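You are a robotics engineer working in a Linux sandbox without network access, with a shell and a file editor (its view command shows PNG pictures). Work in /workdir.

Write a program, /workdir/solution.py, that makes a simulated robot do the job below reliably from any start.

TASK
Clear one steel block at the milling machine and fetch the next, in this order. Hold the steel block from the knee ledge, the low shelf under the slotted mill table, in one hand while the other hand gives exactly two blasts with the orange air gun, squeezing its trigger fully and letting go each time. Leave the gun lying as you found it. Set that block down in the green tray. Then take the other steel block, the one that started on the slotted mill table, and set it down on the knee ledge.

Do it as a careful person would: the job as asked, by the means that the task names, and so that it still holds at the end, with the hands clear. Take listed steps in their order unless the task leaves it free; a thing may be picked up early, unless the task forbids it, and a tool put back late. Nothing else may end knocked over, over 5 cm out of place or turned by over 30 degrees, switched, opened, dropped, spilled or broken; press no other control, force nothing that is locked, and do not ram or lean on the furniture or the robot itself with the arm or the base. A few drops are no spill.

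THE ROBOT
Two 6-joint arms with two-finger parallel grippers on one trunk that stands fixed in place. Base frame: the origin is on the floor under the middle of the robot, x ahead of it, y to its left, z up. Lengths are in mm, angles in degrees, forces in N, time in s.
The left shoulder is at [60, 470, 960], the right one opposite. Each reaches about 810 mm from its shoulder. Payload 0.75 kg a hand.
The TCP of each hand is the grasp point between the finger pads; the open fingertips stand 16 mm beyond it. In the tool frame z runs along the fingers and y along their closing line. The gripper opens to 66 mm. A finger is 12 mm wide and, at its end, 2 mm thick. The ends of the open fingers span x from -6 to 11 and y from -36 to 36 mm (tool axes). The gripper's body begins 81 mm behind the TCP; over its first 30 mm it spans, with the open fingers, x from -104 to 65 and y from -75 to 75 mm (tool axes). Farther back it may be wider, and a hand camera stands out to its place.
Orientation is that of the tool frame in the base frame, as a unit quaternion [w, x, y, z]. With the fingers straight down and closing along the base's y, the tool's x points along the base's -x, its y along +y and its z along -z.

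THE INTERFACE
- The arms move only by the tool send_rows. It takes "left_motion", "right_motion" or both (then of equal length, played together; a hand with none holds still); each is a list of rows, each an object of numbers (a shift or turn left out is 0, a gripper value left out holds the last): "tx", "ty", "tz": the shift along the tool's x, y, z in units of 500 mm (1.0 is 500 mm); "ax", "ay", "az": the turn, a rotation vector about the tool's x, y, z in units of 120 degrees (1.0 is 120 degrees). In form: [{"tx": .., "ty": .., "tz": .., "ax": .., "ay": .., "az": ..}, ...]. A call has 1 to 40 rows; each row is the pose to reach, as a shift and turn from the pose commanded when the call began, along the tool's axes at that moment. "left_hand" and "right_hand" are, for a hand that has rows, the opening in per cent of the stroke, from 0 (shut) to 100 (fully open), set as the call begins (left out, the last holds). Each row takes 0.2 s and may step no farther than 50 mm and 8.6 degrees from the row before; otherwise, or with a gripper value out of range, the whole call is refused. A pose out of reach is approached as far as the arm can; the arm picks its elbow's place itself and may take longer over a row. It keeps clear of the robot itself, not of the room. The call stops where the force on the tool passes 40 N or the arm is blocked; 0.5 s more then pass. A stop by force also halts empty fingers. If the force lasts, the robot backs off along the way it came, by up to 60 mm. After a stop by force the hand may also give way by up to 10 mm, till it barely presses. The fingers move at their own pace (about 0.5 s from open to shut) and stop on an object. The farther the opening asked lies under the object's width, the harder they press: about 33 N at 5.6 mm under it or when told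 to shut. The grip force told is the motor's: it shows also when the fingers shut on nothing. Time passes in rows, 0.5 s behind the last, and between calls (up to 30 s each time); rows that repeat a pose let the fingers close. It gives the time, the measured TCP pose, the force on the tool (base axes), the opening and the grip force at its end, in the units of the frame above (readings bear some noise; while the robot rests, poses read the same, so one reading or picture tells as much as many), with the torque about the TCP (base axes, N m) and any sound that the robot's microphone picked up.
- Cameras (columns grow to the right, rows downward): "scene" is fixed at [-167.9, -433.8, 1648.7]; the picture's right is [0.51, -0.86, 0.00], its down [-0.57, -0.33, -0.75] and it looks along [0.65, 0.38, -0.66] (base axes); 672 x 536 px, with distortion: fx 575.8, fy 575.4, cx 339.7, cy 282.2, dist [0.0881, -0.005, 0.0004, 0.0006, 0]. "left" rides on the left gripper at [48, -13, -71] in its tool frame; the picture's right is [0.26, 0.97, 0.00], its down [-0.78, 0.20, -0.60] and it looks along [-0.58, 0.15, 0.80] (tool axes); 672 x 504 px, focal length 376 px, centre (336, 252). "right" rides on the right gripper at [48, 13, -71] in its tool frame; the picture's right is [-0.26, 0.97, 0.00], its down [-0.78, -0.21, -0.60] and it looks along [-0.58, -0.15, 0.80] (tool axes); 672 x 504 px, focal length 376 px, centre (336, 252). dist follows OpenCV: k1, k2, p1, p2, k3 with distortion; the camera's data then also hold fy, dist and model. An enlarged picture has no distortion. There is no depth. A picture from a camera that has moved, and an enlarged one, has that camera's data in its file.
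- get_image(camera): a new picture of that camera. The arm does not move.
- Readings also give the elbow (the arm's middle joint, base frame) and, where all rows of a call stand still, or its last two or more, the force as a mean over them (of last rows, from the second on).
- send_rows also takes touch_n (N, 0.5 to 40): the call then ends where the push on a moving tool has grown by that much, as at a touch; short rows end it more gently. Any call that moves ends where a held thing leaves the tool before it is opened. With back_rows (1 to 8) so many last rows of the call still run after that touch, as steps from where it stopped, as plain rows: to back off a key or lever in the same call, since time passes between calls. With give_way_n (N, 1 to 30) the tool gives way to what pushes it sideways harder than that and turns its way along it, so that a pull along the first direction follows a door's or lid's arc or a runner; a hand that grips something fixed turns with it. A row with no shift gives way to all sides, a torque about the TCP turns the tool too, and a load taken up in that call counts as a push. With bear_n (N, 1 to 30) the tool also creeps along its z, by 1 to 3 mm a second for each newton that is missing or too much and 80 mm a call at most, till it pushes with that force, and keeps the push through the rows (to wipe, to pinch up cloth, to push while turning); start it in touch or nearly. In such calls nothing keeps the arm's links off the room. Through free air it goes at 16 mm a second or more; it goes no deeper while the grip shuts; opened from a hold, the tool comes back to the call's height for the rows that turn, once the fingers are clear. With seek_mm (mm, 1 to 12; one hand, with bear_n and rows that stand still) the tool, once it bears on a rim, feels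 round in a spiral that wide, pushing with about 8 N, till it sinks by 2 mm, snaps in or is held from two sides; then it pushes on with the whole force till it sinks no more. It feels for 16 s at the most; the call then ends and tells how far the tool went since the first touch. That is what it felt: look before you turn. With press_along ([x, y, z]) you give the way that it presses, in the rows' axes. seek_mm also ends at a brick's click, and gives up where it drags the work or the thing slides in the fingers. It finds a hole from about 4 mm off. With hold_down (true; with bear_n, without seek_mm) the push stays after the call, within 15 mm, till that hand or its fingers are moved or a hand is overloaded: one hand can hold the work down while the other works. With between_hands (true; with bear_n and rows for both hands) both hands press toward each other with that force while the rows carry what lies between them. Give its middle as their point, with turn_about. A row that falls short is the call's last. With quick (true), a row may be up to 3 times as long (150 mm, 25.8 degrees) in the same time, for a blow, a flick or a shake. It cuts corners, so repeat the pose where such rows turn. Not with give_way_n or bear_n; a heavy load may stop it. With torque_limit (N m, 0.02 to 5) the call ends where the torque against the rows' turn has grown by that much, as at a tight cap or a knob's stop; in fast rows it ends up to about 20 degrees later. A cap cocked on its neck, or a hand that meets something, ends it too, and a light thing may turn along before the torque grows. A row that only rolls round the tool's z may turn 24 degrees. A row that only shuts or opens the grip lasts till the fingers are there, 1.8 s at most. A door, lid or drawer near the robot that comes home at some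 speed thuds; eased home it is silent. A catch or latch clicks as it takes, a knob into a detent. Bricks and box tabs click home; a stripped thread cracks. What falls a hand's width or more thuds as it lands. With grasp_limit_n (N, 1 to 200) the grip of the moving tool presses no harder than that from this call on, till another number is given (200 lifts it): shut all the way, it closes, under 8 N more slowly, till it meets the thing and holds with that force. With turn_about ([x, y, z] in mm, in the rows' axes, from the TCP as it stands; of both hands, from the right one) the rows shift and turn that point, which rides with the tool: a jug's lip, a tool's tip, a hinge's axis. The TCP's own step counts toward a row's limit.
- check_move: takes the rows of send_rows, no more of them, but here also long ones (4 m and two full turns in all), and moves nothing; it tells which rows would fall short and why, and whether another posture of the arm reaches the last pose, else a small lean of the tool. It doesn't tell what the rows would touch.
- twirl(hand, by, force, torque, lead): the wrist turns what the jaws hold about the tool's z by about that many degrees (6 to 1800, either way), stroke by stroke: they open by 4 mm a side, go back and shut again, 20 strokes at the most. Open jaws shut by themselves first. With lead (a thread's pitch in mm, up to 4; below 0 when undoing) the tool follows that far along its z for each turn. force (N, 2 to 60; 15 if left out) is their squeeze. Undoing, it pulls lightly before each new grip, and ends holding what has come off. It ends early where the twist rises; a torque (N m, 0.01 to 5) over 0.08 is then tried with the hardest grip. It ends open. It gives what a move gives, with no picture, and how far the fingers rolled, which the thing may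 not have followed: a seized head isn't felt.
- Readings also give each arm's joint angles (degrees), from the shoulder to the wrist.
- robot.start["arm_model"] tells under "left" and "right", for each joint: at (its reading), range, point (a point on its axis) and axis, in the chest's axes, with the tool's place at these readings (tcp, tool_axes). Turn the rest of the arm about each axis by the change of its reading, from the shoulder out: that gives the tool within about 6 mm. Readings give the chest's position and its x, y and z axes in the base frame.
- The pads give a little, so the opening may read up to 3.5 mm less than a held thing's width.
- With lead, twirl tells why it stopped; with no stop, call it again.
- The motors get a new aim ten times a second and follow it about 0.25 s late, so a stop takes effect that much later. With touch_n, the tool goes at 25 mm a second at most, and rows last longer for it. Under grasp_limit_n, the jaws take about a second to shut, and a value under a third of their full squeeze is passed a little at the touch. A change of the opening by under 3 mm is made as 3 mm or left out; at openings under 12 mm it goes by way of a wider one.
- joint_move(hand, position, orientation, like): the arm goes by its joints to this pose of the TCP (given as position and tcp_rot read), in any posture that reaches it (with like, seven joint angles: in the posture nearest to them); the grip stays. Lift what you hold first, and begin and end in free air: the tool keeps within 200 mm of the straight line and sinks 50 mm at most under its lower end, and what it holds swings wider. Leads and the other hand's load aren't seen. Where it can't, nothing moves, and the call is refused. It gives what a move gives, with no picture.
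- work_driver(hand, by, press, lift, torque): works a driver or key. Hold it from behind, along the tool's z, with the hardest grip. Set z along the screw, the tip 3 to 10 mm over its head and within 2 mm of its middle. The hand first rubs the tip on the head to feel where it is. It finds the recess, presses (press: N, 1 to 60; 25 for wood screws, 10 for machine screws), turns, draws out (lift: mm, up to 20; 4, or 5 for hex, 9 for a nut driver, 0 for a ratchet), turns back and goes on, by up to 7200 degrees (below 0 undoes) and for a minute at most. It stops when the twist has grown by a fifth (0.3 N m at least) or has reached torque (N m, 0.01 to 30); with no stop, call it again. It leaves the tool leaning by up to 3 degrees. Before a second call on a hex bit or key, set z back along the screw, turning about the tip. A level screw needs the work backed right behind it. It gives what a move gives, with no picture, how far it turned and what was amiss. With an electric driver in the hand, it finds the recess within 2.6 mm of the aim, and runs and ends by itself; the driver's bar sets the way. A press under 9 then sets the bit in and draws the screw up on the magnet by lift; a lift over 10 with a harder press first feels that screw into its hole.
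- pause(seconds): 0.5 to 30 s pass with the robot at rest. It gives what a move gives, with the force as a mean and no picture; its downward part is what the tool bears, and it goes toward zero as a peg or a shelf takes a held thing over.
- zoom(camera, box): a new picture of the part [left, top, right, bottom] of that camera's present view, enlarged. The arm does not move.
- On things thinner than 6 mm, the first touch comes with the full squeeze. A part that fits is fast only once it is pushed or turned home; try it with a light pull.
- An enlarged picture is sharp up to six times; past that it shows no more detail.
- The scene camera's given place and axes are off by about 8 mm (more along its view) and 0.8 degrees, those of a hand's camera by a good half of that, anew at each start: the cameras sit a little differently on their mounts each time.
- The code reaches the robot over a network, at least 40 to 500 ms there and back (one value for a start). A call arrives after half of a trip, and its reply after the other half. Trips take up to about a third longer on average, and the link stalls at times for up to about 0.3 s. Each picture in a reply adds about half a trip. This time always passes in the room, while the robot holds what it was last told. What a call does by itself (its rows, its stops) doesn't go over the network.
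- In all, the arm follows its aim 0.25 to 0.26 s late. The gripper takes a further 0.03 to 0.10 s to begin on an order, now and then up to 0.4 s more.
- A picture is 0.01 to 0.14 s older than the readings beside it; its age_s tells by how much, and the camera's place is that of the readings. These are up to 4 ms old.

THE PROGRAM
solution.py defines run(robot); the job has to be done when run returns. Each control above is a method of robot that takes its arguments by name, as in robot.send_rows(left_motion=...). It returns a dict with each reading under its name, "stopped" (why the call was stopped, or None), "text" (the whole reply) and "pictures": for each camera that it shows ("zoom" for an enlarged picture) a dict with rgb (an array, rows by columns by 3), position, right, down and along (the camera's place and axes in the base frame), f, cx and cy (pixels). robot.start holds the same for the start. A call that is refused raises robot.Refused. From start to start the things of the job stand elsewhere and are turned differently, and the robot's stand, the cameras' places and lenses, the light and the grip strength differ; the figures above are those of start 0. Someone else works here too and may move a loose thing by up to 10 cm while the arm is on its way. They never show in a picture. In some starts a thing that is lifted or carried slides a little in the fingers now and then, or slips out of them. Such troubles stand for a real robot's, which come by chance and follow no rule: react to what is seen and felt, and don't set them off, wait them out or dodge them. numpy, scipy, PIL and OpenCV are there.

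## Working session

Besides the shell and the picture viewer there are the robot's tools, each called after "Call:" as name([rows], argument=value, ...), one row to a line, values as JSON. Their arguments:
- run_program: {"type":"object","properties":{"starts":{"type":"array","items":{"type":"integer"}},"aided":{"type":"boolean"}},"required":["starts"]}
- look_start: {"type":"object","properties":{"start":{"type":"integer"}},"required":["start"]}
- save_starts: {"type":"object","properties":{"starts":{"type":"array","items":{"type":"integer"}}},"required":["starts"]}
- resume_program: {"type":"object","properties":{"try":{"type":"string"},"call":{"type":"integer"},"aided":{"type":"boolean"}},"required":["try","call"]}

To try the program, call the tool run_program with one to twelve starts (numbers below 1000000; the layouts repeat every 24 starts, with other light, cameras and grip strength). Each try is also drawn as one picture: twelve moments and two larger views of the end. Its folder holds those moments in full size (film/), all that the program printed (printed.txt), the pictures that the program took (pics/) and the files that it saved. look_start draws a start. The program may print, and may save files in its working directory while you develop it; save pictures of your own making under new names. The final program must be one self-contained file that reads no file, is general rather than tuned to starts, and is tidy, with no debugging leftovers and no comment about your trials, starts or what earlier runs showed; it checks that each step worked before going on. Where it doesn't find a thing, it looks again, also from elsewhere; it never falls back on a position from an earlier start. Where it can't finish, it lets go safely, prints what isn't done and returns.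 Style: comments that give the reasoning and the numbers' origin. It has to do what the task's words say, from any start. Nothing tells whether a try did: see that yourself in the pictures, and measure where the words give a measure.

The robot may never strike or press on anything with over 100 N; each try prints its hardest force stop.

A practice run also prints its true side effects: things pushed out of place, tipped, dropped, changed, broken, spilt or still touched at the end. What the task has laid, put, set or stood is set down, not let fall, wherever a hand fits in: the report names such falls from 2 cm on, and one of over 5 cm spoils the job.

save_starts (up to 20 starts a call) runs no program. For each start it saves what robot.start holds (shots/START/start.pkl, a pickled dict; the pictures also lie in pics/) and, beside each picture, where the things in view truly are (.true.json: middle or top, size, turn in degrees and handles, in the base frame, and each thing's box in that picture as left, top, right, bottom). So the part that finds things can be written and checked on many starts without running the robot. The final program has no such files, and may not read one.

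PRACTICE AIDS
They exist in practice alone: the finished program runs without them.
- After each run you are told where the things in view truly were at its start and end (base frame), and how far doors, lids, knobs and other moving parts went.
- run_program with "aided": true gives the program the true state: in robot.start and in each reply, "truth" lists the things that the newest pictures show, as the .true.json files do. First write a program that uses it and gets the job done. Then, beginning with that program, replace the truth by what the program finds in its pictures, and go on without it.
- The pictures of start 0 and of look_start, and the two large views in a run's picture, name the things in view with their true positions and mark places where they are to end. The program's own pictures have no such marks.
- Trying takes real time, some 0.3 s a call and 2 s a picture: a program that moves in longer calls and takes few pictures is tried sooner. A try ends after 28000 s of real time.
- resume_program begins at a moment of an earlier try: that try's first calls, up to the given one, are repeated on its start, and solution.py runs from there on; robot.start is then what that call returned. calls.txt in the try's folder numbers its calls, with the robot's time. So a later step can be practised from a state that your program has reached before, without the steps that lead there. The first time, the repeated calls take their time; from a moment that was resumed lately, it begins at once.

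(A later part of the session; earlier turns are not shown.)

```bash
cd /workdir; cat src/e_job.py
```

```text
# ------------------------------------------------------------------------------------- the job

PARK = {'left': pose((300, 410, 1130), aim(0, 0)), 'right': pose((300, -450, 1130), aim(0, 0))}
# First looks (x, y, z, heading, lean, roll), high up and as near the robot as the hands begin.
# They turn every joint and overlap between the hands, as the calibration needs.
SURVEY = {'right': [(300, -400, 1120, 0, 0, 0), (280, -260, 1080, 20, -10, 0),
                    (285, -95, 1060, 20, -5, 20), (300, -140, 1050, 50, 0, 110),
                    (320, -160, 1100, 30, 25, -30), (320, -280, 1060, 30, 15, -70)],
          'left': [(300, 300, 1120, 0, 0, 0), (280, 160, 1080, -20, -10, 0),
                   (280, 60, 1050, -30, -3, -30), (290, 60, 1050, -50, 0, -110),
                   (320, 60, 1100, -30, 25, 30), (320, 170, 1060, -30, 15, 70)]}
ROUND = sum(map(len, SURVEY.values()))

BLOCK_OPENING = 56  # 7 mm a side round a block; wider would brush the nozzle beside it
GRIP_HEIGHT = 8     # TCP over a block's middle: it hangs stably and the tips stay 7 mm up
LIFT = GUN_HEIGHT   # a block goes straight up or down by so much, to be clear of the gun
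HOVER = 55          # from so far back the camera sees a whole block and the tips are above it
GUN_LEEWAY = 25     # mm and degrees by which the gun still lies as found; the task allows more
TRIES = 8           # of each step
FOUND = 0.35        # least score of an outline: half of what a thing in plain view gets

# Kinds of grasp: (skew, opening, mm short of the block's middle). Closing fingers square a block
# up, so wide open they may come in askew. The tight kinds serve beside the clamp or under the
# table's lock, only to bring a block into the open; at 20 mm the tips still have 12 mm of it.
FIRM = [(0, BLOCK_OPENING, 0), (-15, STROKE, 0), (15, STROKE, 0)]
TIGHT = [(skew, opening, short) for skew, opening, _ in FIRM for short in (10, 20)] + \
        [(skew, STROKE, short) for skew in (-25, 25) for short in (0, 10)]
# Taken aslant over the edge of its top, a toppled block stands up with half a roll of the wrist.
RIGHTING = [(skew, opening, GRIP_HEIGHT) for skew, opening, _ in FIRM]
OPEN_TABLE = (230, -270, TABLE_Z + BLOCK_HEIGHT / 2)  # midway between the clamp and the file


def best_of(options):
    """The (score, thing) with the highest score."""
    return max(options, key=lambda option: option[0], default=(-math.inf, None))


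def worth(room):
    """A score for free room: what goes beyond ample only decides a tie."""
    return min(room, AMPLE) + min(room, 3 * AMPLE) / 20


class Job:
    def __init__(self, robot):
        self.robot = robot
        self.left, self.right = Arm(robot, 'left'), Arm(robot, 'right')
        self.calibration = Calibration()
        self.machine = None
        self.places = {}     # poses of the loose things that lie where they were last seen
        self.missing = {}    # for the blocks that don't: a point to search round
        self.held = {}       # for a side that holds a block: its name, and where it stood
        self.way_back = {}   # for a side whose fingers are at a thing: opening and poses to leave
        self.fallen = {}     # for blocks that have slipped: where they left the hand
        self.tops = {}       # for those that lie on their side: the way that their top faces
        self.detours = []    # hands and spots still to try for a block that is in a tight place
        self.blasts, self.gun_as_found = 0, None

    def other(self, arm):
        return self.right if arm is self.left else self.left

    # ----- seeing

    def look(self, arm):
        """Take a picture; with an empty hand it also adds to the calibration, up to a limit."""
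        view = View(arm)
        if arm.load is None and len(self.calibration.views) < ROUND * TRIES:
            self.calibration.add(view)
            if self.machine is not None:
                self.calibrate((3, 1.5, 1, 0.6, 0.6))
        else:
            view.camera = view.corrected(self.calibration.error(arm.side))
        return view

    def calibrate(self, scales):
        meeting = self.calibration.refine(scales)
        for arm in (self.left, self.right):
            arm.offsets = self.calibration.error(arm.side)[:6]
        return meeting

    def survey(self):
        """Calibrate the arms and find the machine, the gun and the tray."""
        def go(arm, T):
            arm.follow(swing(arm.side, arm.joints, solve(arm.side, T)))

        # Another round, if one is needed, looks from a little farther back.
        shift = 15 * (len(self.calibration.views) // ROUND % 3)
        for arm in (self.left, self.right):
            arm.grip(STROKE)
            go(arm, PARK[arm.side])
        for arm in (self.right, self.left):
            for x, y, z, *angles in SURVEY[arm.side]:
                go(arm, pose((x - shift, y, z - shift), aim(*angles)))
                self.look(arm)
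            go(arm, PARK[arm.side])
        self.calibrate((20, 10, 5, 3, 2, 1, 1))
        if self.calibrate((1, 0.6, 0.6, 0.6)) < 150:  # a few for each unknown
            raise Trouble('the pictures share too little to calibrate the arms')

        views = self.calibration.views[-ROUND:]
        quality, machine = find_machine(views)
        if quality < FOUND:
            raise Trouble('the knee ledge is not seen')
        for name, middle, reach, turns in (
                (AIR_GUN, (45, 0, LEDGE_Z), LEDGE_END, range(-180, 180, 12)),
                (GREEN_TRAY, (250, 0, TABLE_Z), 450, range(-90, 90, 10))):
            quality, T = find_coloured(name, views, machine @ pose(middle), reach, turns)
            if quality < FOUND:
                raise Trouble(f'the {name} is not seen')
            self.places[name] = T
        self.machine = machine
        self.missing = {FIRST: apply(machine, (45, LEDGE_END, LEDGE_Z)),  # each from its arm's side
                        SECOND: apply(machine, (250, -250, TABLE_Z))}

    def see_gun(self, leeway):
        """Find the gun anew from close by; it may be so many mm and degrees off its known pose."""
        before, views = self.places[AIR_GUN], [self.look(self.right)]
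        quality, T = find_coloured(AIR_GUN, views, before, 120, range(-42, 43, 6))
        expected = quality >= FOUND and max(gap(before, T)) <= leeway
        if quality < FOUND:
            self.withdraw(self.right)
            ends = apply(self.machine, [(45, y, LEDGE_Z) for y in (-90, 60)])
            views += filter(None, (self.look_at(self.right, end) for end in ends))
            quality, T = find_coloured(AIR_GUN, views, before, 2 * LEDGE_END, range(-180, 180, 12))
            if quality < FOUND:
                raise Trouble(f'the {AIR_GUN} is not seen')
        self.places[AIR_GUN] = T
        if not expected:
            raise Trouble(f'the {AIR_GUN} is not where it was thought to be')

    def surface(self, points):
        """Height of what a block would stand on at each point, or NaN where it would fall."""
        x, y, z = np.moveaxis(apply(np.linalg.inv(self.machine), points), -1, 0)
        in_tray = (np.abs(apply(np.linalg.inv(self.places[GREEN_TRAY]), points)[..., :2])
                   < TRAY_OUTLINE[0][2]).all(-1)
        (front, rear), (right, left), (underside, _) = MACHINE[1]
        on_table = (z > underside) & (front < x) & (x < rear) & (right < y) & (y < left)
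        on_ledge = (z < underside) & (-5 < x) & (x < 125) & (np.abs(y) < LEDGE_END + 5)
        return np.select([on_table & in_tray, on_table, on_ledge],
                         [TABLE_Z + TRAY_FLOOR, TABLE_Z, LEDGE_Z], np.nan)

    def see_block(self, name, view, near, reach):
        """Look for a block round a pose, on the same surface; tells whether it is there."""
        height = float(self.surface(near[:3, 3]))
        if math.isnan(height):
            return False
        others = [self.places[key][:3, 3] for key in {FIRST, SECOND} - {name} if key in self.places]

        def allowed(points):
            middles = apply(np.linalg.inv(self.machine), points - (0, 0, BLOCK_SIDE / 2))
            outside = [((middles < low) | (middles > high)).any(2)
                       for low, high in np.transpose(MACHINE, (0, 2, 1))]
            apart = [np.linalg.norm(points - other, axis=2) > BLOCK_SIDE for other in others]
            return np.all([self.surface(points) == height, *outside, *apart], 0)

        quality, T, toppled = best_of([(*find_block(view, near, reach, height, allowed, way), way)
                                       for way in {False, name in self.fallen}])
        # A block scores from 0.65 up, the machine's own corners and slots up to 0.5.
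        if quality < 0.56:
            return False
        top = self.tops.pop(name, None)
        if toppled:
            if top is None:  # its ends look alike, but it will have rolled head first
                top = T[:3, 3] - self.fallen[name]
            T = T @ flat(0, 0, 0, 0 if top @ T[:3, 0] > 0 else 180)
            self.tops[name] = T[:3, 0]
        self.places[name] = T
        self.missing.pop(name, None)
        return True

    def miss(self, name):
        self.missing[name] = self.places.pop(name)[:3, 3]

    def look_at(self, arm, point):
        """A picture of a point from as steeply above as the arm can, or None if it can't."""
        room, options = self.room(arm), []
        for heading, (lean, roll), distance in itertools.product(
                range(-75, 76, 15), ((30, 180), (42, 180), (5, 0), (20, 0)), (190, 140)):
            # A little toward -x of the fingers' line, the point shows in the clear above the tips.
            T = pose(point, aim(heading, lean, roll)) @ pose((0.25 * distance, 0, -distance))
            q = solve(arm.side, T)
            if q is not None and room(q) > AMPLE:
                sight = point - apply(T, (48, 0, -71))  # from the camera
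                slant = math.degrees(math.acos(-sight[2] / np.linalg.norm(sight)))
                options.append((distance / 5 + min(room(q), 40) - slant
                                - np.abs(q - arm.joints).max() / 10, T))
        _, T = best_of(options)
        if T is None:
            return None
        self.travel(arm, T)
        return self.look(arm)

    def search(self, arm, name):
        """Look for a block over the ledge and the table, nearest places first."""
        last = self.missing[name]
        ledge = [(45, y, LEDGE_Z) for y in (120, 0, -120)]
        table = [(x, y, TABLE_Z) for x in (170, 290) for y in range(-310, 400, 130)]
        low = last[2] < MACHINE[1][2][0]
        if name == FIRST and not low and SECOND in self.missing:
            self.search(self.right, SECOND)  # so that the one is not taken for the other
            self.park(self.right)
        points = ledge if low else ledge + table if name in self.fallen else table
        points = sorted(apply(self.machine, points), key=lambda p: np.linalg.norm((p - last)[:2]))
        if not np.isnan(self.surface(last)):
            points.insert(0, np.r_[last[:2], self.surface(last)])
        for point in points:
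            view = self.look_at(arm, point + (0, 0, BLOCK_HEIGHT))
            if view is not None and self.see_block(name, view, pose(point), 150):
                return
        raise Trouble(f'the {name} is not seen')

    # ----- planning

    def room(self, arm, without=None, opening=None, load=None, close=False, others=None):
        """The free room of an arm among all that is known, but for the thing that it goes for.

        The other arm counts as it stands, or else at all of the poses given.
        """
        boxes = [(np.eye(4), STAND)] + [(self.machine, box) for box in MACHINE]
        boxes += [(T, box) for name, T in self.places.items() if name != without
                  for box in SHAPES[name]]
        other = self.other(arm)
        hand = [GRIPPER] + [finger_corners(other.opening, sign) for sign in (-1, 1)]
        if other.load is not None:
            hand.append(apply(other.load, shell(*BLOCK[0])))
        points = [outline_points(other.side, solve(other.side, T, limits=False), np.vstack(hand))
                  for T in others or [other.tool]]
        return Room(arm.side, boxes, np.vstack(points), opening or arm.opening, load, close)

    def by_ways(self, T, lanes, ys):
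        """Poses that lead from this one upward and to lanes so far behind the ledge's front."""
        x, _, z = T[:3, 3]
        # The levels are under the table, just over it, and over the tray's rim and the clamps.
        zs = [z, z + 30] + [level for level in (830, 992, 1015, 1080) if level > z + 40]
        xs = [x, x - 45] + [self.machine[0, 3] + lane for lane in lanes]
        return [put(T, *point) for point in itertools.product(xs, ys, zs)]

    def travel(self, arm, T):
        """Move an empty hand to a pose; if need be it passes before the table, on its own side."""
        by_ways = [PARK[arm.side]]
        for end in (arm.tool, T):
            y = end[1, 3]
            by_ways += self.by_ways(end, (0,), (y, y + math.copysign(80, SHOULDER[arm.side][1])))
        way = solve(arm.side, T) is not None and self.room(arm).route(arm.tool, T, by_ways)
        if not way:
            raise Trouble(f'no clear way for the {arm.side} arm')
        arm.go(way[1])

    def park(self, arm):
        if gap(arm.tool, PARK[arm.side])[0] > 40:
            self.travel(arm, PARK[arm.side])

    def yaws(self, top):
        """The ways, in the machine's axes, in which a block may be turned when it is set down.

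        A toppled one is righted from the front, so each move turns its top well toward there.
        """
        off = 360 if top is None else math.degrees(math.acos(-0.999 * top @ self.machine[:3, 0]))
        return [yaw for yaw in range(0, 360, 10) if abs(yaw - 180) <= max(off - 60, 20)]

    def stances(self, arm, name, load, yaws, point, others):
        """Scores and tool poses for holding a block level at a point, best first.

        Unless the other hand's poses are given, the block is to be set down there and left.
        """
        room = self.room(arm, name, None if others else BLOCK_OPENING, load, True, others)
        options = []
        for yaw in yaws:
            T = flat(*point, yaw_of(self.machine) + yaw) @ np.linalg.inv(load)
            way = [T, T] if others else [raised(T, LIFT), T, back(T, HOVER)]
            free = room.along(trace(arm.side, way))
            if free > SCANT:
                options.append((worth(free), T))
        return sorted(options, key=lambda option: -option[0])

    def plan_carry(self, arm, name, load, start, stances, lift):
        """Legs that bring a block level to a place so far over the best stance that it can get to.

        Also gives that stance, and the loss of score against the best one reached for nothing.
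        """
        room, patch = self.room(arm, name, BLOCK_SIDE, load), self.ledge_spot()
        for score, T in stances:
            goal, by_ways = raised(T, lift), []
            for end in (start, goal):  # the lanes lie over the ledge and over the table's front
< truncated lines 284-331 >
... = self.plan_carry(arm, name, load, start, stances, lift)
                if legs is None:
                    break
                score -= loss
            else:
                ranked.append((score, grasp))
            if len(ranked) == 4:
                break
        if not ranked:
            raise OutOfReach(f'the {arm.side} hand has no clear grasp for the {name}')
        return best_of(ranked)[1]

    def footing(self, points):
        """How far from an edge, the plate or the gun a block would stand under each point."""
        x, y, z = apply(np.linalg.inv(self.machine), points).T
        gun = apply(self.places[AIR_GUN], np.vstack([shell(*box, 6) for box in GUN]))
        to_gun = cKDTree(gun[:, :2]).query(points[:, :2])[0]
        ledge = np.min([x, WAY_FRONT - x, LEDGE_END - np.abs(y), to_gun], 0)
        (front, _), (right, left), _ = PLATE
        table = np.minimum(x - TABLE_FRONT, np.max([front - x, right - y, y - left], 0))
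        return np.where((z > TABLE_Z) & (x > TABLE_FRONT), table, ledge)

    def risk(self, points):
        """Rows of detour worth taking to avoid each point: a load goes low and over a footing."""
        height = points[:, 2] - np.nan_to_num(self.surface(points), nan=LEDGE_Z)
        return np.clip(40 - self.footing(points), 0, 40) + height / 10

    def tray_spot(self):
        """Where the middle of a block belongs in the tray."""
        return apply(self.places[GREEN_TRAY], (0, 0, TRAY_FLOOR + BLOCK_HEIGHT / 2))

    def ledge_spot(self):
        """Where it belongs on the ledge: on the widest free patch."""
        x, y = np.mgrid[0:WAY_FRONT:2, -LEDGE_END:LEDGE_END:2].reshape(2, -1)
        points = apply(self.machine, np.c_[x, y, np.full(len(x), LEDGE_Z + BLOCK_HEIGHT / 2)])
        # Among equally good places it takes the one in line with the ledge's middle.
        return points[(self.footing(points) - np.abs(x - WAY_FRONT / 2) / 50).argmax()]

    def before_nozzle(self):
        """Where a block is held to be blown off: a little beyond the nozzle, over the ledge."""
        point = apply(np.linalg.inv(self.machine) @ self.places[AIR_GUN],
                      (NOZZLE[0], NOZZLE[1] + BLOCK_SIDE, LIFT + 4 + BLOCK_HEIGHT / 2))
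        point[:2] = np.clip(point[:2], (25, 20 - LEDGE_END), (60, LEDGE_END - 20))
        return apply(self.machine, point)

    def plan_squeeze(self):
        """Poses to look at the gun from, to stand over it and to squeeze it."""
        room = self.room(self.right, AIR_GUN, STROKE, close=True, others=[PARK['left']])
        options = []
        for lean, sway in itertools.product((-26, -32, -38), (0, -4, -8)):
            # The fingers close across the handle, which lies 18 degrees off the gun's axis. Leaning
            # toward the nozzle keeps the hand under the table and off the saddle's lock.
            R = aim(90 + 18, lean, 0, sway)
            tips = np.vstack([finger_corners(STROKE, sign)[:4] for sign in (-1, 1)]) @ R.T
            # The tips end 5 mm over the ledge, and press 11 mm beyond the TCP on the trigger's end.
            squeeze = self.places[AIR_GUN] @ pose((*(-11 * R[:2, 2]), 5 - tips[:, 2].min()), R)
            over = raised(squeeze, GUN_HEIGHT + 2)
            way = [pose((-40, -20, 20)) @ over, over, squeeze]
            # Less lean leaves more room for the left hand.
            options.append((min(room.along(trace('right', way)), AMPLE) + lean / 4, way))
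        score, way = best_of(options)
        if score < SCANT - 38 / 4:
            raise Trouble(f'no clear way to the {AIR_GUN}')
        return way

    # ----- the steps

    def check_hold(self, arm):
        """Raise Trouble unless the fingers still stand a block's width apart."""
        arm.note(self.robot.pause(seconds=0.5))
        if arm.load is not None and not BLOCK_HEIGHT - 4 < arm.opening < BLOCK_SIDE + 4:
            name, _ = self.held.pop(arm.side)
            self.missing[name] = self.fallen[name] = (arm.tool @ arm.load)[:3, 3]
            self.tops.pop(name, None)
            arm.load = None
            raise Trouble(f'the {name} is not in the {arm.side} hand')

    def withdraw(self, arm):
        """Open the fingers and take them clear of what they are at, if anything."""
        if arm.side in self.way_back:
            opening, poses = self.way_back[arm.side]
            arm.grip(opening)
            for T in poses:
                arm.settle(T, within=4)
            del self.way_back[arm.side]

    def take(self, arm, name, stops, kinds):
        """Pick a block up so that it can go to those stops, unless the hand has it already."""
        self.park(self.other(arm))
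        if arm.load is not None:
            return self.check_hold(arm)
        arm.grip(BLOCK_OPENING)
        # It may have been moved while the hand was on its way, so the last look is from close by.
        blind = []  # grasps from which it was not seen
        for _ in range(TRIES):
            if name in self.missing:
                self.search(arm, name)
            planned = self.places[name]
            righting = name in self.tops and kinds is FIRM
            grasp, load, opening = self.plan_grasp(arm, name, stops,
                                                   RIGHTING if righting else kinds, blind)
            if abs(arm.opening - opening) > 3:
                arm.grip(opening)
            self.travel(arm, back(grasp, HOVER))
            if not self.see_block(name, self.look(arm), planned, 15):
                self.miss(name)
                blind.append(grasp)
            elif max(gap(planned, self.places[name])) < 7:
                break
        else:
            raise Trouble(f'the {name} is not seen from close by')
        grasp = self.places[name] @ np.linalg.inv(planned) @ grasp
        self.way_back[arm.side] = opening, [back(grasp, HOVER)]
        arm.settle(back(grasp, 40), within=2)
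        arm.settle(grasp, within=2)
        arm.grip(0)
        arm.load = np.linalg.inv(arm.tool) @ grasp @ load
        self.held[arm.side] = name, self.places.pop(name)[:3, 3]
        self.check_hold(arm)
        del self.way_back[arm.side]
        if righting:
            del self.tops[name]
        arm.settle(raised(grasp, LIFT), within=4)
        self.check_hold(arm)

    def fetch(self, arm, name, stops):
        """Get a block firmly into a hand; if it lies awkwardly, it is first set in the open."""
        if not self.detours:
            try:
                return self.take(arm, name, stops, FIRM)
            except OutOfReach as trouble:
                print(trouble)
            self.detours = [(arm, self.ledge_spot()), (self.other(arm), self.ledge_spot())]
            if self.places[name][2, 3] > TABLE_Z or name in self.tops:
                spot = self.tray_spot() if arm is self.left else apply(self.machine, OPEN_TABLE)
                self.detours.insert(0, (arm, spot))
        helper, spot = self.detours[0]
        try:
            self.take(helper, name, [(spot, None)], FIRM + TIGHT)
        except OutOfReach:
            del self.detours[0]
            raise
        self.set_down(helper, spot)
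        self.detours = []
        self.take(arm, name, stops, FIRM)

    def level(self, arm):
        """The tool's pose, corrected so that its block is level, unless that is to be righted."""
        block = arm.tool @ arm.load
        if block[2, 2] < 0.7:
            return arm.tool
        return flat(*block[:3, 3], yaw_of(block)) @ np.linalg.inv(arm.load)

    def carry(self, arm, point, others=None):
        """Bring the block to be held at a point, or over it to be set down; gives the stance."""
        name, _ = self.held[arm.side]
        stances = self.stances(arm, name, arm.load, self.yaws(self.tops.get(name)), point, others)
        legs, T, _ = self.plan_carry(arm, name, arm.load, self.level(arm), stances,
                                     0 if others else LIFT)
        if legs is None:
            raise OutOfReach(f'no clear way for the {name}')
        arm.go(legs)
        return T

    def blow_off(self):
        """Hold the first block while the right hand gives the blasts that are still due."""
        arm = self.right
        if self.blasts < 2:
            way = self.plan_squeeze()
            self.fetch(self.left, FIRST, [(self.before_nozzle(), way), (self.tray_spot(), None)])
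            self.left.settle(self.carry(self.left, self.before_nozzle(), way), within=3)
            self.travel(arm, way[0])
            self.see_gun(leeway=15)  # within that, the left hand can stay where it is
            before, over, _ = self.plan_squeeze()
            self.way_back['right'] = STROKE, [before]
            arm.settle(before, within=3)
            arm.settle(over, within=2)
            self.see_gun(leeway=6)  # the open fingers have 8 mm a side
            if self.gun_as_found is None:
                self.gun_as_found = self.places[AIR_GUN]
            _, _, squeeze = self.plan_squeeze()
            self.way_back['right'] = STROKE, [over, before]
            arm.settle(squeeze, step=5)
        while self.blasts < 2:
            self.check_hold(self.left)
            try:
                arm.grip(0)
            finally:
                # Handle and trigger span 50 mm, and 38 with the trigger home; the handle alone 28.
                squeezed = 33 < arm.opening < 41
                self.blasts += squeezed
            arm.grip(STROKE)
            if not squeezed:
                raise Trouble('the trigger was not squeezed home')
            if arm.opening < STROKE - 5:
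                raise Trouble('the trigger was not let go')
        self.withdraw(arm)
        self.see_gun(leeway=GUN_LEEWAY)

    def set_down(self, arm, spot):
        """Carry the held block to a spot, lower it until it stands, let go and see it stand."""
        name, _ = self.held[arm.side]
        end = self.carry(arm, spot)
        if self.surface(spot) == TABLE_Z + TRAY_FLOOR:
            # So close by, a tenth of the tray shows; it scores about that much.
            before = self.places[GREEN_TRAY]
            view = self.look(arm)
            quality, T = find_coloured(GREEN_TRAY, [view], before, 120, range(-30, 31, 10),
                                       lambda points: self.surface(points) >= TABLE_Z)
            if quality < 0.03:
                raise Trouble(f'the {GREEN_TRAY} is not under the hand')
            if gap(before, T)[0] > 30:
                self.places[GREEN_TRAY] = T
                raise Trouble(f'the {GREEN_TRAY} has been moved')
        # Friction swamps the force readings, so the touch is told by the hand staying behind its
        # aim. The steps begin high enough for a block that has slid down in the fingers.
        arm.settle(raised(end, 16), within=2.5)
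        free_sag = arm.sag
        for T in (raised(end, height) for height in range(12, -13, -4)):
            try:
                arm.glide(T)
            except Stopped:
                if abs(arm.tool[2, 3] - end[2, 3]) > 6:
                    raise
                break  # at that height, it has touched down
            if arm.tool[2, 3] - T[2, 3] > 5:
                break
        else:
            raise Trouble(f'the {name} finds nothing to stand on')
        arm.sag = free_sag
        arm.follow([arm.joints])  # takes the pressure off, so that the hand stays when it opens
        self.check_hold(arm)
        block = self.level(arm) @ arm.load
        self.places[name] = put(block, z=spot[2])
        if name in self.tops:
            self.tops[name] = block[:3, 0]
        self.way_back[arm.side] = BLOCK_OPENING, [back(arm.tool, HOVER)]
        arm.load = None
        del self.held[arm.side]
        self.withdraw(arm)
        if not self.see_block(name, self.look(arm), self.places[name], 25):
            self.miss(name)
            self.search(arm, name)
        if self.surface(self.places[name][:3, 3]) != self.surface(spot):
            raise Trouble(f'the {name} does not stand where it was set')

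    def deliver(self, arm, name, spot):
        self.fetch(arm, name, [(spot, None)])
        self.set_down(arm, spot)
        if name in self.tops:
            raise Trouble(f'the {name} lies on its side')

    def check_gun(self):
        """The gun was last seen after the blasts; since then a falling block may have hit it."""
        if self.fallen:
            self.look_at(self.right, self.places[AIR_GUN][:3, 3])
            self.see_gun(leeway=math.inf)
        mm, deg = gap(self.gun_as_found, self.places[AIR_GUN])
        if max(mm, deg) > GUN_LEEWAY:
            raise Trouble(f'the {AIR_GUN} lies {mm:.0f} mm and {deg:.0f} degrees off its place')

    def recover(self):
        """Note what has slipped, and take the empty hands off what they are at."""
        for arm in (self.right, self.left):
            try:
                self.check_hold(arm)
            except Trouble as trouble:
                print(trouble)
            if arm.load is None:
                self.withdraw(arm)

    def persist(self, step):
        """Try a step until it works; each can be begun anew from wherever it broke off."""
        for attempt in range(TRIES):
            try:
                if attempt:
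                    self.recover()
                step()
                return True
            except Exception as trouble:  # whatever it is, the hands must end safely
                print(trouble)
        return False

    def put_back(self, arm):
        """Set a held block down where it was taken, or else wherever there is room."""
        for spot in (self.held[arm.side][1], self.ledge_spot(), self.tray_spot()):
            try:
                return self.set_down(arm, spot)
            except OutOfReach as trouble:
                print(trouble)
        raise Trouble(f'the {arm.side} hand has nowhere to let go')

    def leave(self):
        """End with the hands empty and clear."""
        self.recover()
        for arm in (self.right, self.left):
            if arm.load is not None:
                self.put_back(arm)
            if self.machine is not None:
                self.park(arm)

    def work(self):
        steps = [('finding the machine, the gun and the tray', self.survey),
                 ('the two blasts', self.blow_off),
                 (f'setting the {FIRST} in the tray',
                  lambda: self.deliver(self.left, FIRST, self.tray_spot())),
                 (f'setting the {SECOND} on the ledge',
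                  lambda: self.deliver(self.right, SECOND, self.ledge_spot())),
                 (f'making sure that the {AIR_GUN} lies as it was found', self.check_gun)]
        while steps and self.persist(steps[0][1]):
            del steps[0]
        undone = [text for text, _ in steps]
        if not self.persist(self.leave):
            undone.append('bringing the hands clear')
        print('Not done: ' + '; '.join(undone) if undone else 'Done.')


def run(robot):
    Job(robot).work()
```

```bash
cd /workdir; sed -n 280,335p src/e_job.py; cat src/d_find.py
```

```text
        room, patch = self.room(arm, name, BLOCK_SIDE, load), self.ledge_spot()
        for score, T in stances:
            goal, by_ways = raised(T, lift), []
            for end in (start, goal):  # the lanes lie over the ledge and over the table's front
                y = end[1, 3] if end[2, 3] > TABLE_Z else patch[1]
                by_ways += self.by_ways(end, (0, 25, 45, 130, 150), (y,))
            way = room.route(start, goal, by_ways, self.risk)
            if way:  # a mm of room at the stance is worth 80 rows of the way
                return way[1], T, stances[0][0] - score + way[0] / 80
        return None, None, math.inf

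    def plan_grasp(self, arm, name, stops, kinds, shunned):
        """Tool pose, load and opening of the grasp with the most room, there and at the stops.

        A stop is a point, with the other hand's poses if the block is only to be held there.
        """
        # A block that is to be righted is taken from its top's side, and that becomes its z.
        sides, tilt, top = (([180], 90, None) if kinds is RIGHTING
                            else ([0, 90, 180, 270], 0, self.tops.get(name)))

        @functools.cache
        def hold(side, short, lean, roll):
            load = np.linalg.inv(pose((-short, 0, GRIP_HEIGHT), aim(0, lean, roll)))
            load = load @ pose((0, 0, 0), turn('z', -side) @ turn('y', tilt))
            return load, [(self.stances(arm, name, load, self.yaws(top), point, others),
                           0 if others else LIFT) for point, others in stops]

        options = []
        for skew, opening, short in kinds:
            room = self.room(arm, name, opening, close=True)
            for side, lean, roll in itertools.product(sides, range(15, 58, 6), (0, 180)):
                grasp = (self.places[name] @ flat(0, 0, 0, side + skew)
                         @ pose((-short, 0, GRIP_HEIGHT), aim(0, lean, roll)))
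                # The camera is tilted by 37 degrees; beyond 82 from the plumb it sees no top face.
                slant = abs(lean - 37) if roll else lean + 37
                if slant > 82 or any(max(gap(grasp, other)) < 10 for other in shunned):
                    continue
                way = [back(grasp, HOVER + 10), grasp, raised(grasp, LIFT)]
                free = room.along(trace(arm.side, way))
                if free <= SCANT:
                    continue
                # An upright block is alike from all sides, which saves most of the reckoning.
                load, places = hold(side if name in self.tops else 0, short, lean, roll)
                if all(stances for stances, _ in places):
                    scores = [worth(free)] + [stances[0][0] for stances, _ in places]
                    score = min(scores) + np.mean(scores) / 4 - slant / 10 - (abs(skew) + short) / 3
                    options.append((score, (grasp, load, opening), places))
        ranked = []  # the best few whose ways are clear, from the block to each stop in turn
        for score, grasp, places in sorted(options, key=lambda option: -option[0])[:12]:
            start, load = raised(grasp[0], LIFT), grasp[1]
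            for stances, lift in places:
                legs, start, loss = self.plan_carry(arm, name, load, start, stances, lift)
                if legs is None:
                    break
                score -= loss
            else:
# ------------------------------------------------------------------------------ finding things

class Sheet:
    """A square grid on a level plane. Pictures redrawn on it show what lies there to scale."""

    def __init__(self, frame, half, cell):
        self.cell, count = cell, round(half / cell)
        x, y = np.meshgrid(*[np.arange(-count, count + 1) * cell] * 2)
        self.middle, self.points = frame[:3, 3], apply(frame, np.dstack([x, y, 0 * x]))

    def draw(self, view, image, above=0):
        """The image on this grid, or on one so far above it, and where the view really shows it."""
        at = view.pixels(self.points + (0, 0, above)).astype(np.float32)
        distance = np.linalg.norm(self.middle - view.camera[:3, 3])
        pixels_per_cell = self.cell * view.K[0, 0] / distance
        smooth = cv2.GaussianBlur(image.astype(np.float32), (0, 0), 0.4 * pixels_per_cell)
        drawn = cv2.remap(smooth, at, None, cv2.INTER_LINEAR, borderMode=cv2.BORDER_REPLICATE)
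        return drawn, cv2.remap(view.free, at, None, cv2.INTER_NEAREST).astype(np.float32)

    def edges(self, view):
        """The brightness gradient along x and y, levelled off at 1 so that glare counts no more."""
        drawn, seen = self.draw(view, np.log(view.rgb.mean(2) + 10))
        down, across = np.gradient(cv2.GaussianBlur(drawn, (0, 0), 0.7))
        scale = seen / (np.hypot(down, across) + 0.05)  # thrice the grain of a dark picture
        return across * scale, down * scale, seen

    def stencil(self, outlines, half):
        """Polygons filled in on a small grid of the same cell, as a filter kernel."""
        count = round(half / self.cell)
        kernel = np.zeros((2 * count + 1, 2 * count + 1), np.float32)
        for outline in outlines:
            cv2.fillPoly(kernel, [np.int32(np.round(np.divide(outline, self.cell) + count))], 1)
        return kernel


def best_match(score, near, reach, size, cell, turns, allowed=None):
    """Score and pose of the best fit within reach of a pose, for a thing of that radius.

    It tries the given turns, and then finer ones round the best. A slight pull toward the given
    pose settles what a partial view leaves open.
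    """
    def search(centre, reach, angles):
        found = []
        for angle in angles:
            yaw = yaw_of(near) + angle
            sheet = Sheet(flat(*centre, yaw), reach + size, cell)
            away = np.linalg.norm(sheet.points - near[:3, 3], axis=2)
            values = score(sheet) - 2e-4 * (away + abs(angle))
            values[np.linalg.norm(sheet.points - centre, axis=2) > reach] = -1
            if allowed is not None:
                values[~allowed(sheet.points)] = -1
            index = np.unravel_index(values.argmax(), values.shape)
            found.append((values[index], flat(*sheet.points[index], yaw), angle))
        return max(found, key=lambda match: match[0])

    _, rough, angle = search(near[:3, 3], reach, turns)
    return search(rough[:3, 3], 5 * cell, angle + np.linspace(-0.75, 0.75, 7) * turns.step)[:2]


def find_machine(views):
    """The machine's pose, from the edges of the bright slideway on the dark ledge."""
    def score(sheet):
        down, across = np.gradient(sheet.stencil(WAY_OUTLINE, 150))
        # The short ends fix y all alone, so they weigh as much as the long sides.
        down, across = down / np.abs(down).sum(), across / np.abs(across).sum()
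        along_x, along_y, seen = np.sum([sheet.edges(view) for view in views], 0)
        seen = np.maximum(seen, 4)
        return (cv2.filter2D(along_x / seen, -1, across)
                + cv2.filter2D(along_y / seen, -1, down)) / 2

    # The strip stands 2 mm proud. The machine faces the robot somewhere within the arms' reach.
    quality, T = best_match(score, flat(400, 0, LEDGE_Z + 2), 300, 150, 2, range(-8, 9, 4))
    return quality, put(T, z=0)


def coloured(name, rgb):
    """Where a picture shows the colour of the gun or of the tray."""
    red, green, blue = cv2.GaussianBlur(rgb.astype(np.float32), (0, 0), 1).transpose(2, 0, 1)
    if name == AIR_GUN:  # blue is 0.2 of red on the gun, and 0.6 on the brownest steel
        return (blue < 0.5 * red - 8) & (red > 1.1 * green)
    # The tray is 0.18 greener than grey, all else up to 0.05. At least a quarter of a picture is
    # grey (the fingers are), which gives the camera's own colour cast.
    greenness = (green - 0.6 * red - 0.4 * blue) / (green + 15)
    return greenness > np.percentile(greenness, 25) + 0.08


def find_coloured(name, views, near, reach, turns, allowed=None):
    """How well the coloured outline of the gun or the tray fits, and at which pose.

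    A point belongs to the outline if it shows the colour both near the thing's foot and near its
    top; that takes away the sides, which widen the outline in a slanting view.
    """
    outline, heights, size, band, cell = ((GUN_OUTLINE, (7, 15), 100, 7, 1) if name == AIR_GUN
                                          else (TRAY_OUTLINE, (3, 25), 170, 36, 4))
    masks = [coloured(name, view.rgb) for view in views]

    def score(sheet):
        inside = sheet.stencil(outline, size)
        round_it = cv2.dilate(inside, np.ones((2 * band // cell + 1,) * 2)) - inside
        votes = seen = 0
        for view, mask in zip(views, masks):
            drawn, shown = np.min([sheet.draw(view, mask, above) for above in heights], 0)
            votes, seen = votes + (2 * drawn - 1) * shown, seen + shown
        kernel = (inside / inside.sum() - round_it / round_it.sum()) / 2
        return cv2.filter2D(votes / np.maximum(seen, 1), -1, kernel)

    return best_match(score, near, reach, size, cell, turns, allowed)


def find_block(view, near, reach, surface, allowed, toppled=False):
    """Pose of a block on a surface of that height, by the outline of its upper face.

    The x axis of a toppled one lies along its bore.
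    """
    half_x, height = (BLOCK_HEIGHT // 2, BLOCK_SIDE) if toppled else (BLOCK_SIDE // 2, BLOCK_HEIGHT)
    x, y = np.meshgrid(*[np.arange(-8, 9.)] * 2)
    bore = np.abs(np.hypot(x, y) - 6) < 1  # the rim of the 12 mm hole through the top
    bore = bore / np.maximum(np.hypot(x, y), 1) / bore.sum()
    brown = np.log((view.rgb[..., 0] + 10.) / (view.rgb[..., 2] + 10.))
    brown -= np.median(brown[view.free == 0])  # the grey fingers give the camera's colour cast

    def score(sheet):
        along_x, along_y, seen = sheet.edges(view)
        sides = []
        for slope, box, axis, half in ((along_x, (1, 33), 1, half_x),
                                       (along_y, (2 * half_x - 9, 1), 0, BLOCK_SIDE // 2)):
            # Steel may be lighter or darker than what is behind it, but mostly alike along one
            # side. A toppled block, though, may lean on anything.
            line = np.abs(cv2.blur(np.abs(slope) if toppled else slope, box))
            line /= np.maximum(cv2.blur(seen, box), 0.6)
            sides += [np.roll(line, shift, axis) for shift in (-half, half)]
        # The weakest side counts extra, since the table's slots give two sides for nothing.
        square = (2 * np.mean(sides, 0) + np.min(sides, 0)) / 3
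        if toppled:  # it shows no bore, but is smoother and greyer than the machine's own boxes
            rough, tint = np.hypot(along_x, along_y) + 1 - seen, sheet.draw(view, brown)[0]
            return square - cv2.blur(rough / 4 + np.maximum(tint, 0), (25, 31))
        return 0.65 * square + 0.35 * (cv2.filter2D(along_x, -1, x * bore)
                                       + cv2.filter2D(along_y, -1, y * bore))

    turns = range(-90, 90, 6) if toppled else range(-42, 48, 6)
    quality, T = best_match(score, put(near, z=surface + height), reach, 25, 1, turns, allowed)
    return quality, put(T, z=surface + height / 2)
```

```bash
cd /workdir; cat src/a_geometry.py
```

```text
"""Blow off a steel block at the milling machine, put it in the tray and fetch the next.

The hand cameras first calibrate both arms and find the machine. The left hand then holds the
block from the knee ledge before the nozzle while the right hand squeezes the air gun where it
lies, so that the gun never has to be laid back. The left hand sets its block in the tray and
the right hand brings the other one from the mill table to the ledge.

Lengths are in mm, angles in degrees; poses are 4 x 4 matrices in the base frame.
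"""
import functools
import heapq
import itertools
import math

import cv2
import numpy as np
from scipy.spatial import cKDTree
from scipy.spatial.transform import Rotation


class Trouble(Exception):
    """A step did not work; the text says which."""


class Stopped(Trouble):
    """The robot ended a move early: it met something, or lost what it held."""


class OutOfReach(Trouble):
    """An arm has no clear way to take a block, or to bring it to a place."""


# ------------------------------------------------------------------------------------ geometry

def turn(axis, degrees):
    """Rotation about the axis 'x', 'y' or 'z'."""
    i, j = {'x': (1, 2), 'y': (2, 0), 'z': (0, 1)}[axis]
    c, s = math.cos(math.radians(degrees)), math.sin(math.radians(degrees))
    R = np.eye(3)
    R[i, i], R[i, j], R[j, i], R[j, j] = c, -s, s, c
    return R


def pose(position, R=np.eye(3)):
    T = np.eye(4)
    T[:3, :3], T[:3, 3] = R, position
    return T


def flat(x, y, z, yaw=0):
    """Pose of something that lies level."""
    return pose((x, y, z), turn('z', yaw))


def nudge(six):
    """A small pose change from a rotation vector and a shift."""
    return pose(six[3:], cv2.Rodrigues(np.radians(six[:3]))[0])


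def difference(A, B):
    """Rotation vector and shift, in the axes of A, that lead from A to B."""
    D = np.linalg.inv(A) @ B
    return np.r_[Rotation.from_matrix(D[:3, :3]).as_rotvec(degrees=True), D[:3, 3]]


def gap(A, B):
    """Distance and angle between two poses."""
    six = difference(A, B)
    return np.linalg.norm(six[3:]), np.linalg.norm(six[:3])


def apply(T, points):
    return np.asarray(points, float) @ T[:3, :3].T + T[:3, 3]


def yaw_of(T):
    return math.degrees(math.atan2(T[1, 0], T[0, 0]))


def put(T, x=None, y=None, z=None):
    """The same pose with some of its coordinates replaced."""
    return pose([old if new is None else new for old, new in zip(T[:3, 3], (x, y, z))], T[:3, :3])


def raised(T, height):
    return pose((0, 0, height)) @ T


def back(T, distance):
    """The tool drawn back along its fingers."""
    return T @ pose((0, 0, -distance))


def aim(heading, lean, roll=0, sway=0):
    """Fingers down, their tips leaning toward the heading; at roll 0 the camera looks that way."""
    return turn('z', heading) @ turn('x', sway) @ turn('y', 180 - lean) @ turn('z', roll)


def shell(x, y, z, step=12):
    """Points on the faces of a box."""
    axes = [np.linspace(a, b, math.ceil(abs(b - a) / step) + 1) for a, b in (x, y, z)]
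    points = np.stack(np.meshgrid(*axes, indexing='ij'), -1)
    outer = np.ones(points.shape[:3], bool)
    outer[1:-1, 1:-1, 1:-1] = False
    return points[outer]


# ----------------------------------------------------------------------------------- the robot

# Link lengths and joint ranges are those of robot.start["arm_model"].
SHOULDER = {'left': np.array([60., 470, 960]), 'right': np.array([60., -470, 960])}
UPPER_ARM, FOREARM, HAND = np.array([60., 0, 300]), 300, 200
STROKE = 66
# Some degrees inside the ranges leave room for the joints' errors. The wrist stays bent, since a
# straight one swings its neighbours round for a small step, and so does the elbow: near full
# stretch the joints' friction alone reads as the 40 N that stop a move.
LOWEST = np.array([-167, -96, 40, -167, 8, -167])
HIGHEST = np.array([167, 65, 170, 167, 120, 167])


def links(side, q):
    """Poses of the elbow, the forearm's end, the wrist and the tool for six joint angles."""
    upper = turn('z', q[0]) @ turn('y', q[1])
    elbow = pose(SHOULDER[side] + upper @ UPPER_ARM, upper @ turn('y', q[2]))
    forearm = elbow @ pose((0, 0, FOREARM), turn('z', q[3]))
    wrist = forearm @ pose((0, 0, 0), turn('y', q[4]))
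    return elbow, forearm, wrist, wrist @ pose((0, 0, HAND), turn('z', q[5]))


def forward(side, q):
    return links(side, q)[3]


def solve(side, T, limits=True):
    """Joint angles (elbow up, wrist bent down) for a tool pose, or None if it is out of reach."""
    wrist = back(T, HAND)[:3, 3] - SHOULDER[side]
    reach, upper = np.linalg.norm(wrist), np.linalg.norm(UPPER_ARM)
    if not 50 < reach < upper + FOREARM:
        return None
    crank = math.atan2(UPPER_ARM[0], UPPER_ARM[2])
    at_shoulder = math.acos((upper ** 2 + reach ** 2 - FOREARM ** 2) / (2 * upper * reach))
    at_elbow = math.acos((upper ** 2 + FOREARM ** 2 - reach ** 2) / (2 * upper * FOREARM))
    arm = np.degrees([math.atan2(wrist[1], wrist[0]),
                      math.acos(wrist[2] / reach) - at_shoulder - crank,
                      math.pi - at_elbow + crank])
    M = (turn('z', arm[0]) @ turn('y', arm[1] + arm[2])).T @ T[:3, :3]
    hand = np.degrees([math.atan2(M[1, 2], M[0, 2]),
                       math.atan2(math.hypot(M[0, 2], M[1, 2]), M[2, 2]),
                       math.atan2(M[2, 1], -M[2, 0])])
    q = np.r_[arm, hand]
    return q if not limits or ((q >= LOWEST) & (q <= HIGHEST)).all() else None


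# A row may step 50 mm and 8.6 degrees; about half of that is kept for the friction's play.
STEP_MM, STEP_DEG = 24, 5


def swing(side, start, end):
    """Rows of joint angles that lead evenly from one posture to another."""
    count = max(1, math.ceil(np.abs(end - start).max() / STEP_DEG))
    while True:
        path = np.linspace(start, end, count + 1)
        poses = [forward(side, q) for q in path]
        excess = max(max(mm / STEP_MM, deg / STEP_DEG) for mm, deg in map(gap, poses, poses[1:]))
        if excess <= 1:
            return list(path[1:])
        count = math.ceil(count * excess)


def trace(side, poses, step=STEP_MM, limits=True):
    """Rows of joint angles along straight lines through the poses, or None if the arm can't."""
    path = []
    for A, B in zip(poses, poses[1:]):
        six, (mm, deg) = difference(A, B), gap(A, B)
        count = max(1, math.ceil(max(mm / step, deg / STEP_DEG)))
        for k in range(1, count + 1):
            q = solve(side, A @ nudge(six * k / count), limits)
            if q is None or (path and np.abs(q - path[-1]).max() > 20):  # the wrist would flip
                return None
            path.append(q)
    return path


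# The arm's outline, from the gripper's data sheet and pictures of it. In tool axes: the fingers'
# rail, its housing, the bracket with the box that stands out at -x, and the camera at +x.
GRIPPER = np.vstack([shell((-19, 19), (-75, 75), (-97, -81)),
                     shell((-32, 32), (-45, 45), (-97, -88)),
                     shell((-65, 18), (-20, 20), (-135, -97), 20),
                     shell((-21, 21), (-21, 21), (-23, 0)) @ turn('y', 25).T + (-82.5, 0, -104.6),
                     shell((42, 65), (-25, 25), (-88, -64))])
LINKS = (shell((-16, 16), (-20, 20), (0, 200), 40),    # in the axes of the elbow,
         shell((-20, 20), (-36, 36), (-100, 18), 25),  # of the forearm's end
         shell((-45, 20), (-26, 26), (-18, 68), 25))   # and of the wrist


def finger_corners(opening, sign):
    """Corners of the wedge that one finger makes, tip first, in tool axes."""
    return np.array([(x, sign * (opening / 2 + y), z)
                     for xs, ys, z in (((-4, 8), (0, 3), 16), ((-20, 26), (0, 19), -45))
                     for x in xs for y in ys])


class Arm:
    """One arm, moved by true joint angles: the readings plus the offsets that the cameras found."""

    # A joint stays put until its command has crossed a band of friction. The band is added to
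    # the command at each reversal; these are about 4/5 of the widths measured by moving each
    # joint to and fro, since too much would overshoot while too little is made up by settle().
    PLAY = np.array([0.3, 2.1, 0.7, 0.4, 0.4, 0.4])
    # What is left between reading and command is sag under weight, up to about these angles.
    MOST_SAG = np.array([1, 4, 3, 3, 3, 3])

    def __init__(self, robot, side):
        self.robot, self.side = robot, side
        self.offsets, self.slack = np.zeros(6), np.zeros(6)
        self.sag = np.array([0, 1.2, 0.3, 0, 0, 0])  # the bands' middles with an empty hand
        self.load = None  # pose of the held block in tool axes
        # Rows count from the pose last commanded, which is unknown until one has been given.
        self.command = self.note(robot.start)
        self.note(robot.joint_move(hand=side, position=robot.start[side + '_position'],
                                   orientation=robot.start[side + '_tcp_rot'],
                                   like=robot.start[side + '_joint angles']))

    def note(self, reply):
        """Take in a reply; the pose is read more finely than the joints, so they come from it."""
        R = Rotation.from_quat(np.roll(reply[self.side + '_tcp_rot'], -1)).as_matrix()
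        T = pose(reply[self.side + '_position'], R)
        self.reading = solve(self.side, T, limits=False)
        self.opening = reply[self.side + '_gripper_width']
        return T

    @property
    def joints(self):
        return self.reading + self.offsets

    @property
    def tool(self):
        return forward(self.side, self.joints)

    def send(self, poses, **more):
        """One call of send_rows, in its units of 120 degrees and 500 mm."""
        keys, units = ('ax', 'ay', 'az', 'tx', 'ty', 'tz'), np.repeat([120, 500], 3)
        rows = [dict(zip(keys, (difference(self.command, T) / units).tolist())) for T in poses]
        reply = self.robot.send_rows(**{self.side + '_motion': rows}, **more)
        measured = self.note(reply)
        self.command = measured if reply['stopped'] else poses[-1]
        if reply['stopped']:
            raise Stopped(f"the {self.side} arm {reply['stopped']}")
        return reply

    def play(self, path, slower=1):
        """Run through rows of true joint angles."""
        last, poses = self.joints, [self.command]
        for q in path:
            step, last = q - last, q
            # The whole band is crossed within the first 0.2 degrees of a new direction.
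            self.slack = np.clip(self.slack - 12 * step, -self.PLAY / 2, self.PLAY / 2)
            command = forward(self.side, q - self.offsets - self.sag - self.slack)
            six = difference(poses[-1], command)
            # With the band added, a row may be too long. And where the shoulder lifts against a
            # bending elbow, their friction reads as 30 N or more: above a degree a row, as 40.
            lifting = -step[1] if q[2] < 85 and step[2] > step[1] / 4 else 0
            mm, deg = gap(poses[-1], command)
            parts = slower * math.ceil(max(mm / 45, deg / 8, lifting, 1))
            poses += [poses[-1] @ nudge(six * (k + 1) / parts) for k in range(parts)]
        for first in range(1, len(poses), 40):
            self.send(poses[first:first + 40])
        self.sag = np.clip(self.sag + self.joints - last, -self.MOST_SAG, self.MOST_SAG)

    def follow(self, path):
        """Run through rows; a stop that may be due to friction alone gets one slower try."""
        try:
            self.play(path)
        except Stopped as stop:
            if 'force' not in str(stop) or self.joints[2] > 85:
                raise
            self.play(path[np.abs(np.array(path) - self.joints).max(1).argmin():], slower=3)

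    def go(self, legs):
        """Follow the legs of a way. Their last rows are short, since a fast arm coasts on."""
        for leg in legs:
            *_, before, end = [self.joints] + leg
            self.follow(leg[:-1] + [end + share * (before - end) for share in (0.5, 0.2, 0)])

    def glide(self, T, step=STEP_MM):
        """Go along a straight line; it has been planned within the limits, with room to spare."""
        path = trace(self.side, [self.tool, T], step, limits=False)
        if path is None:
            raise Trouble(f'the {self.side} arm cannot reach a pose')
        self.follow(path)

    def settle(self, T, within=1.5, step=8):
        """Go slowly to a pose and correct until the readings agree with it."""
        for _ in range(6):
            self.glide(T, step=step)
            mm, deg = gap(self.tool, T)
            if mm < within and deg < within:
                return
        if mm > within + 3:
            raise Trouble(f'the {self.side} hand stays {mm:.0f} mm off its aim')

    def grip(self, opening):
        """Move the fingers alone; the row lasts until they have arrived or met something."""
        return self.send([self.command], **{self.side + '_hand': 100 * opening / STROKE})
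```

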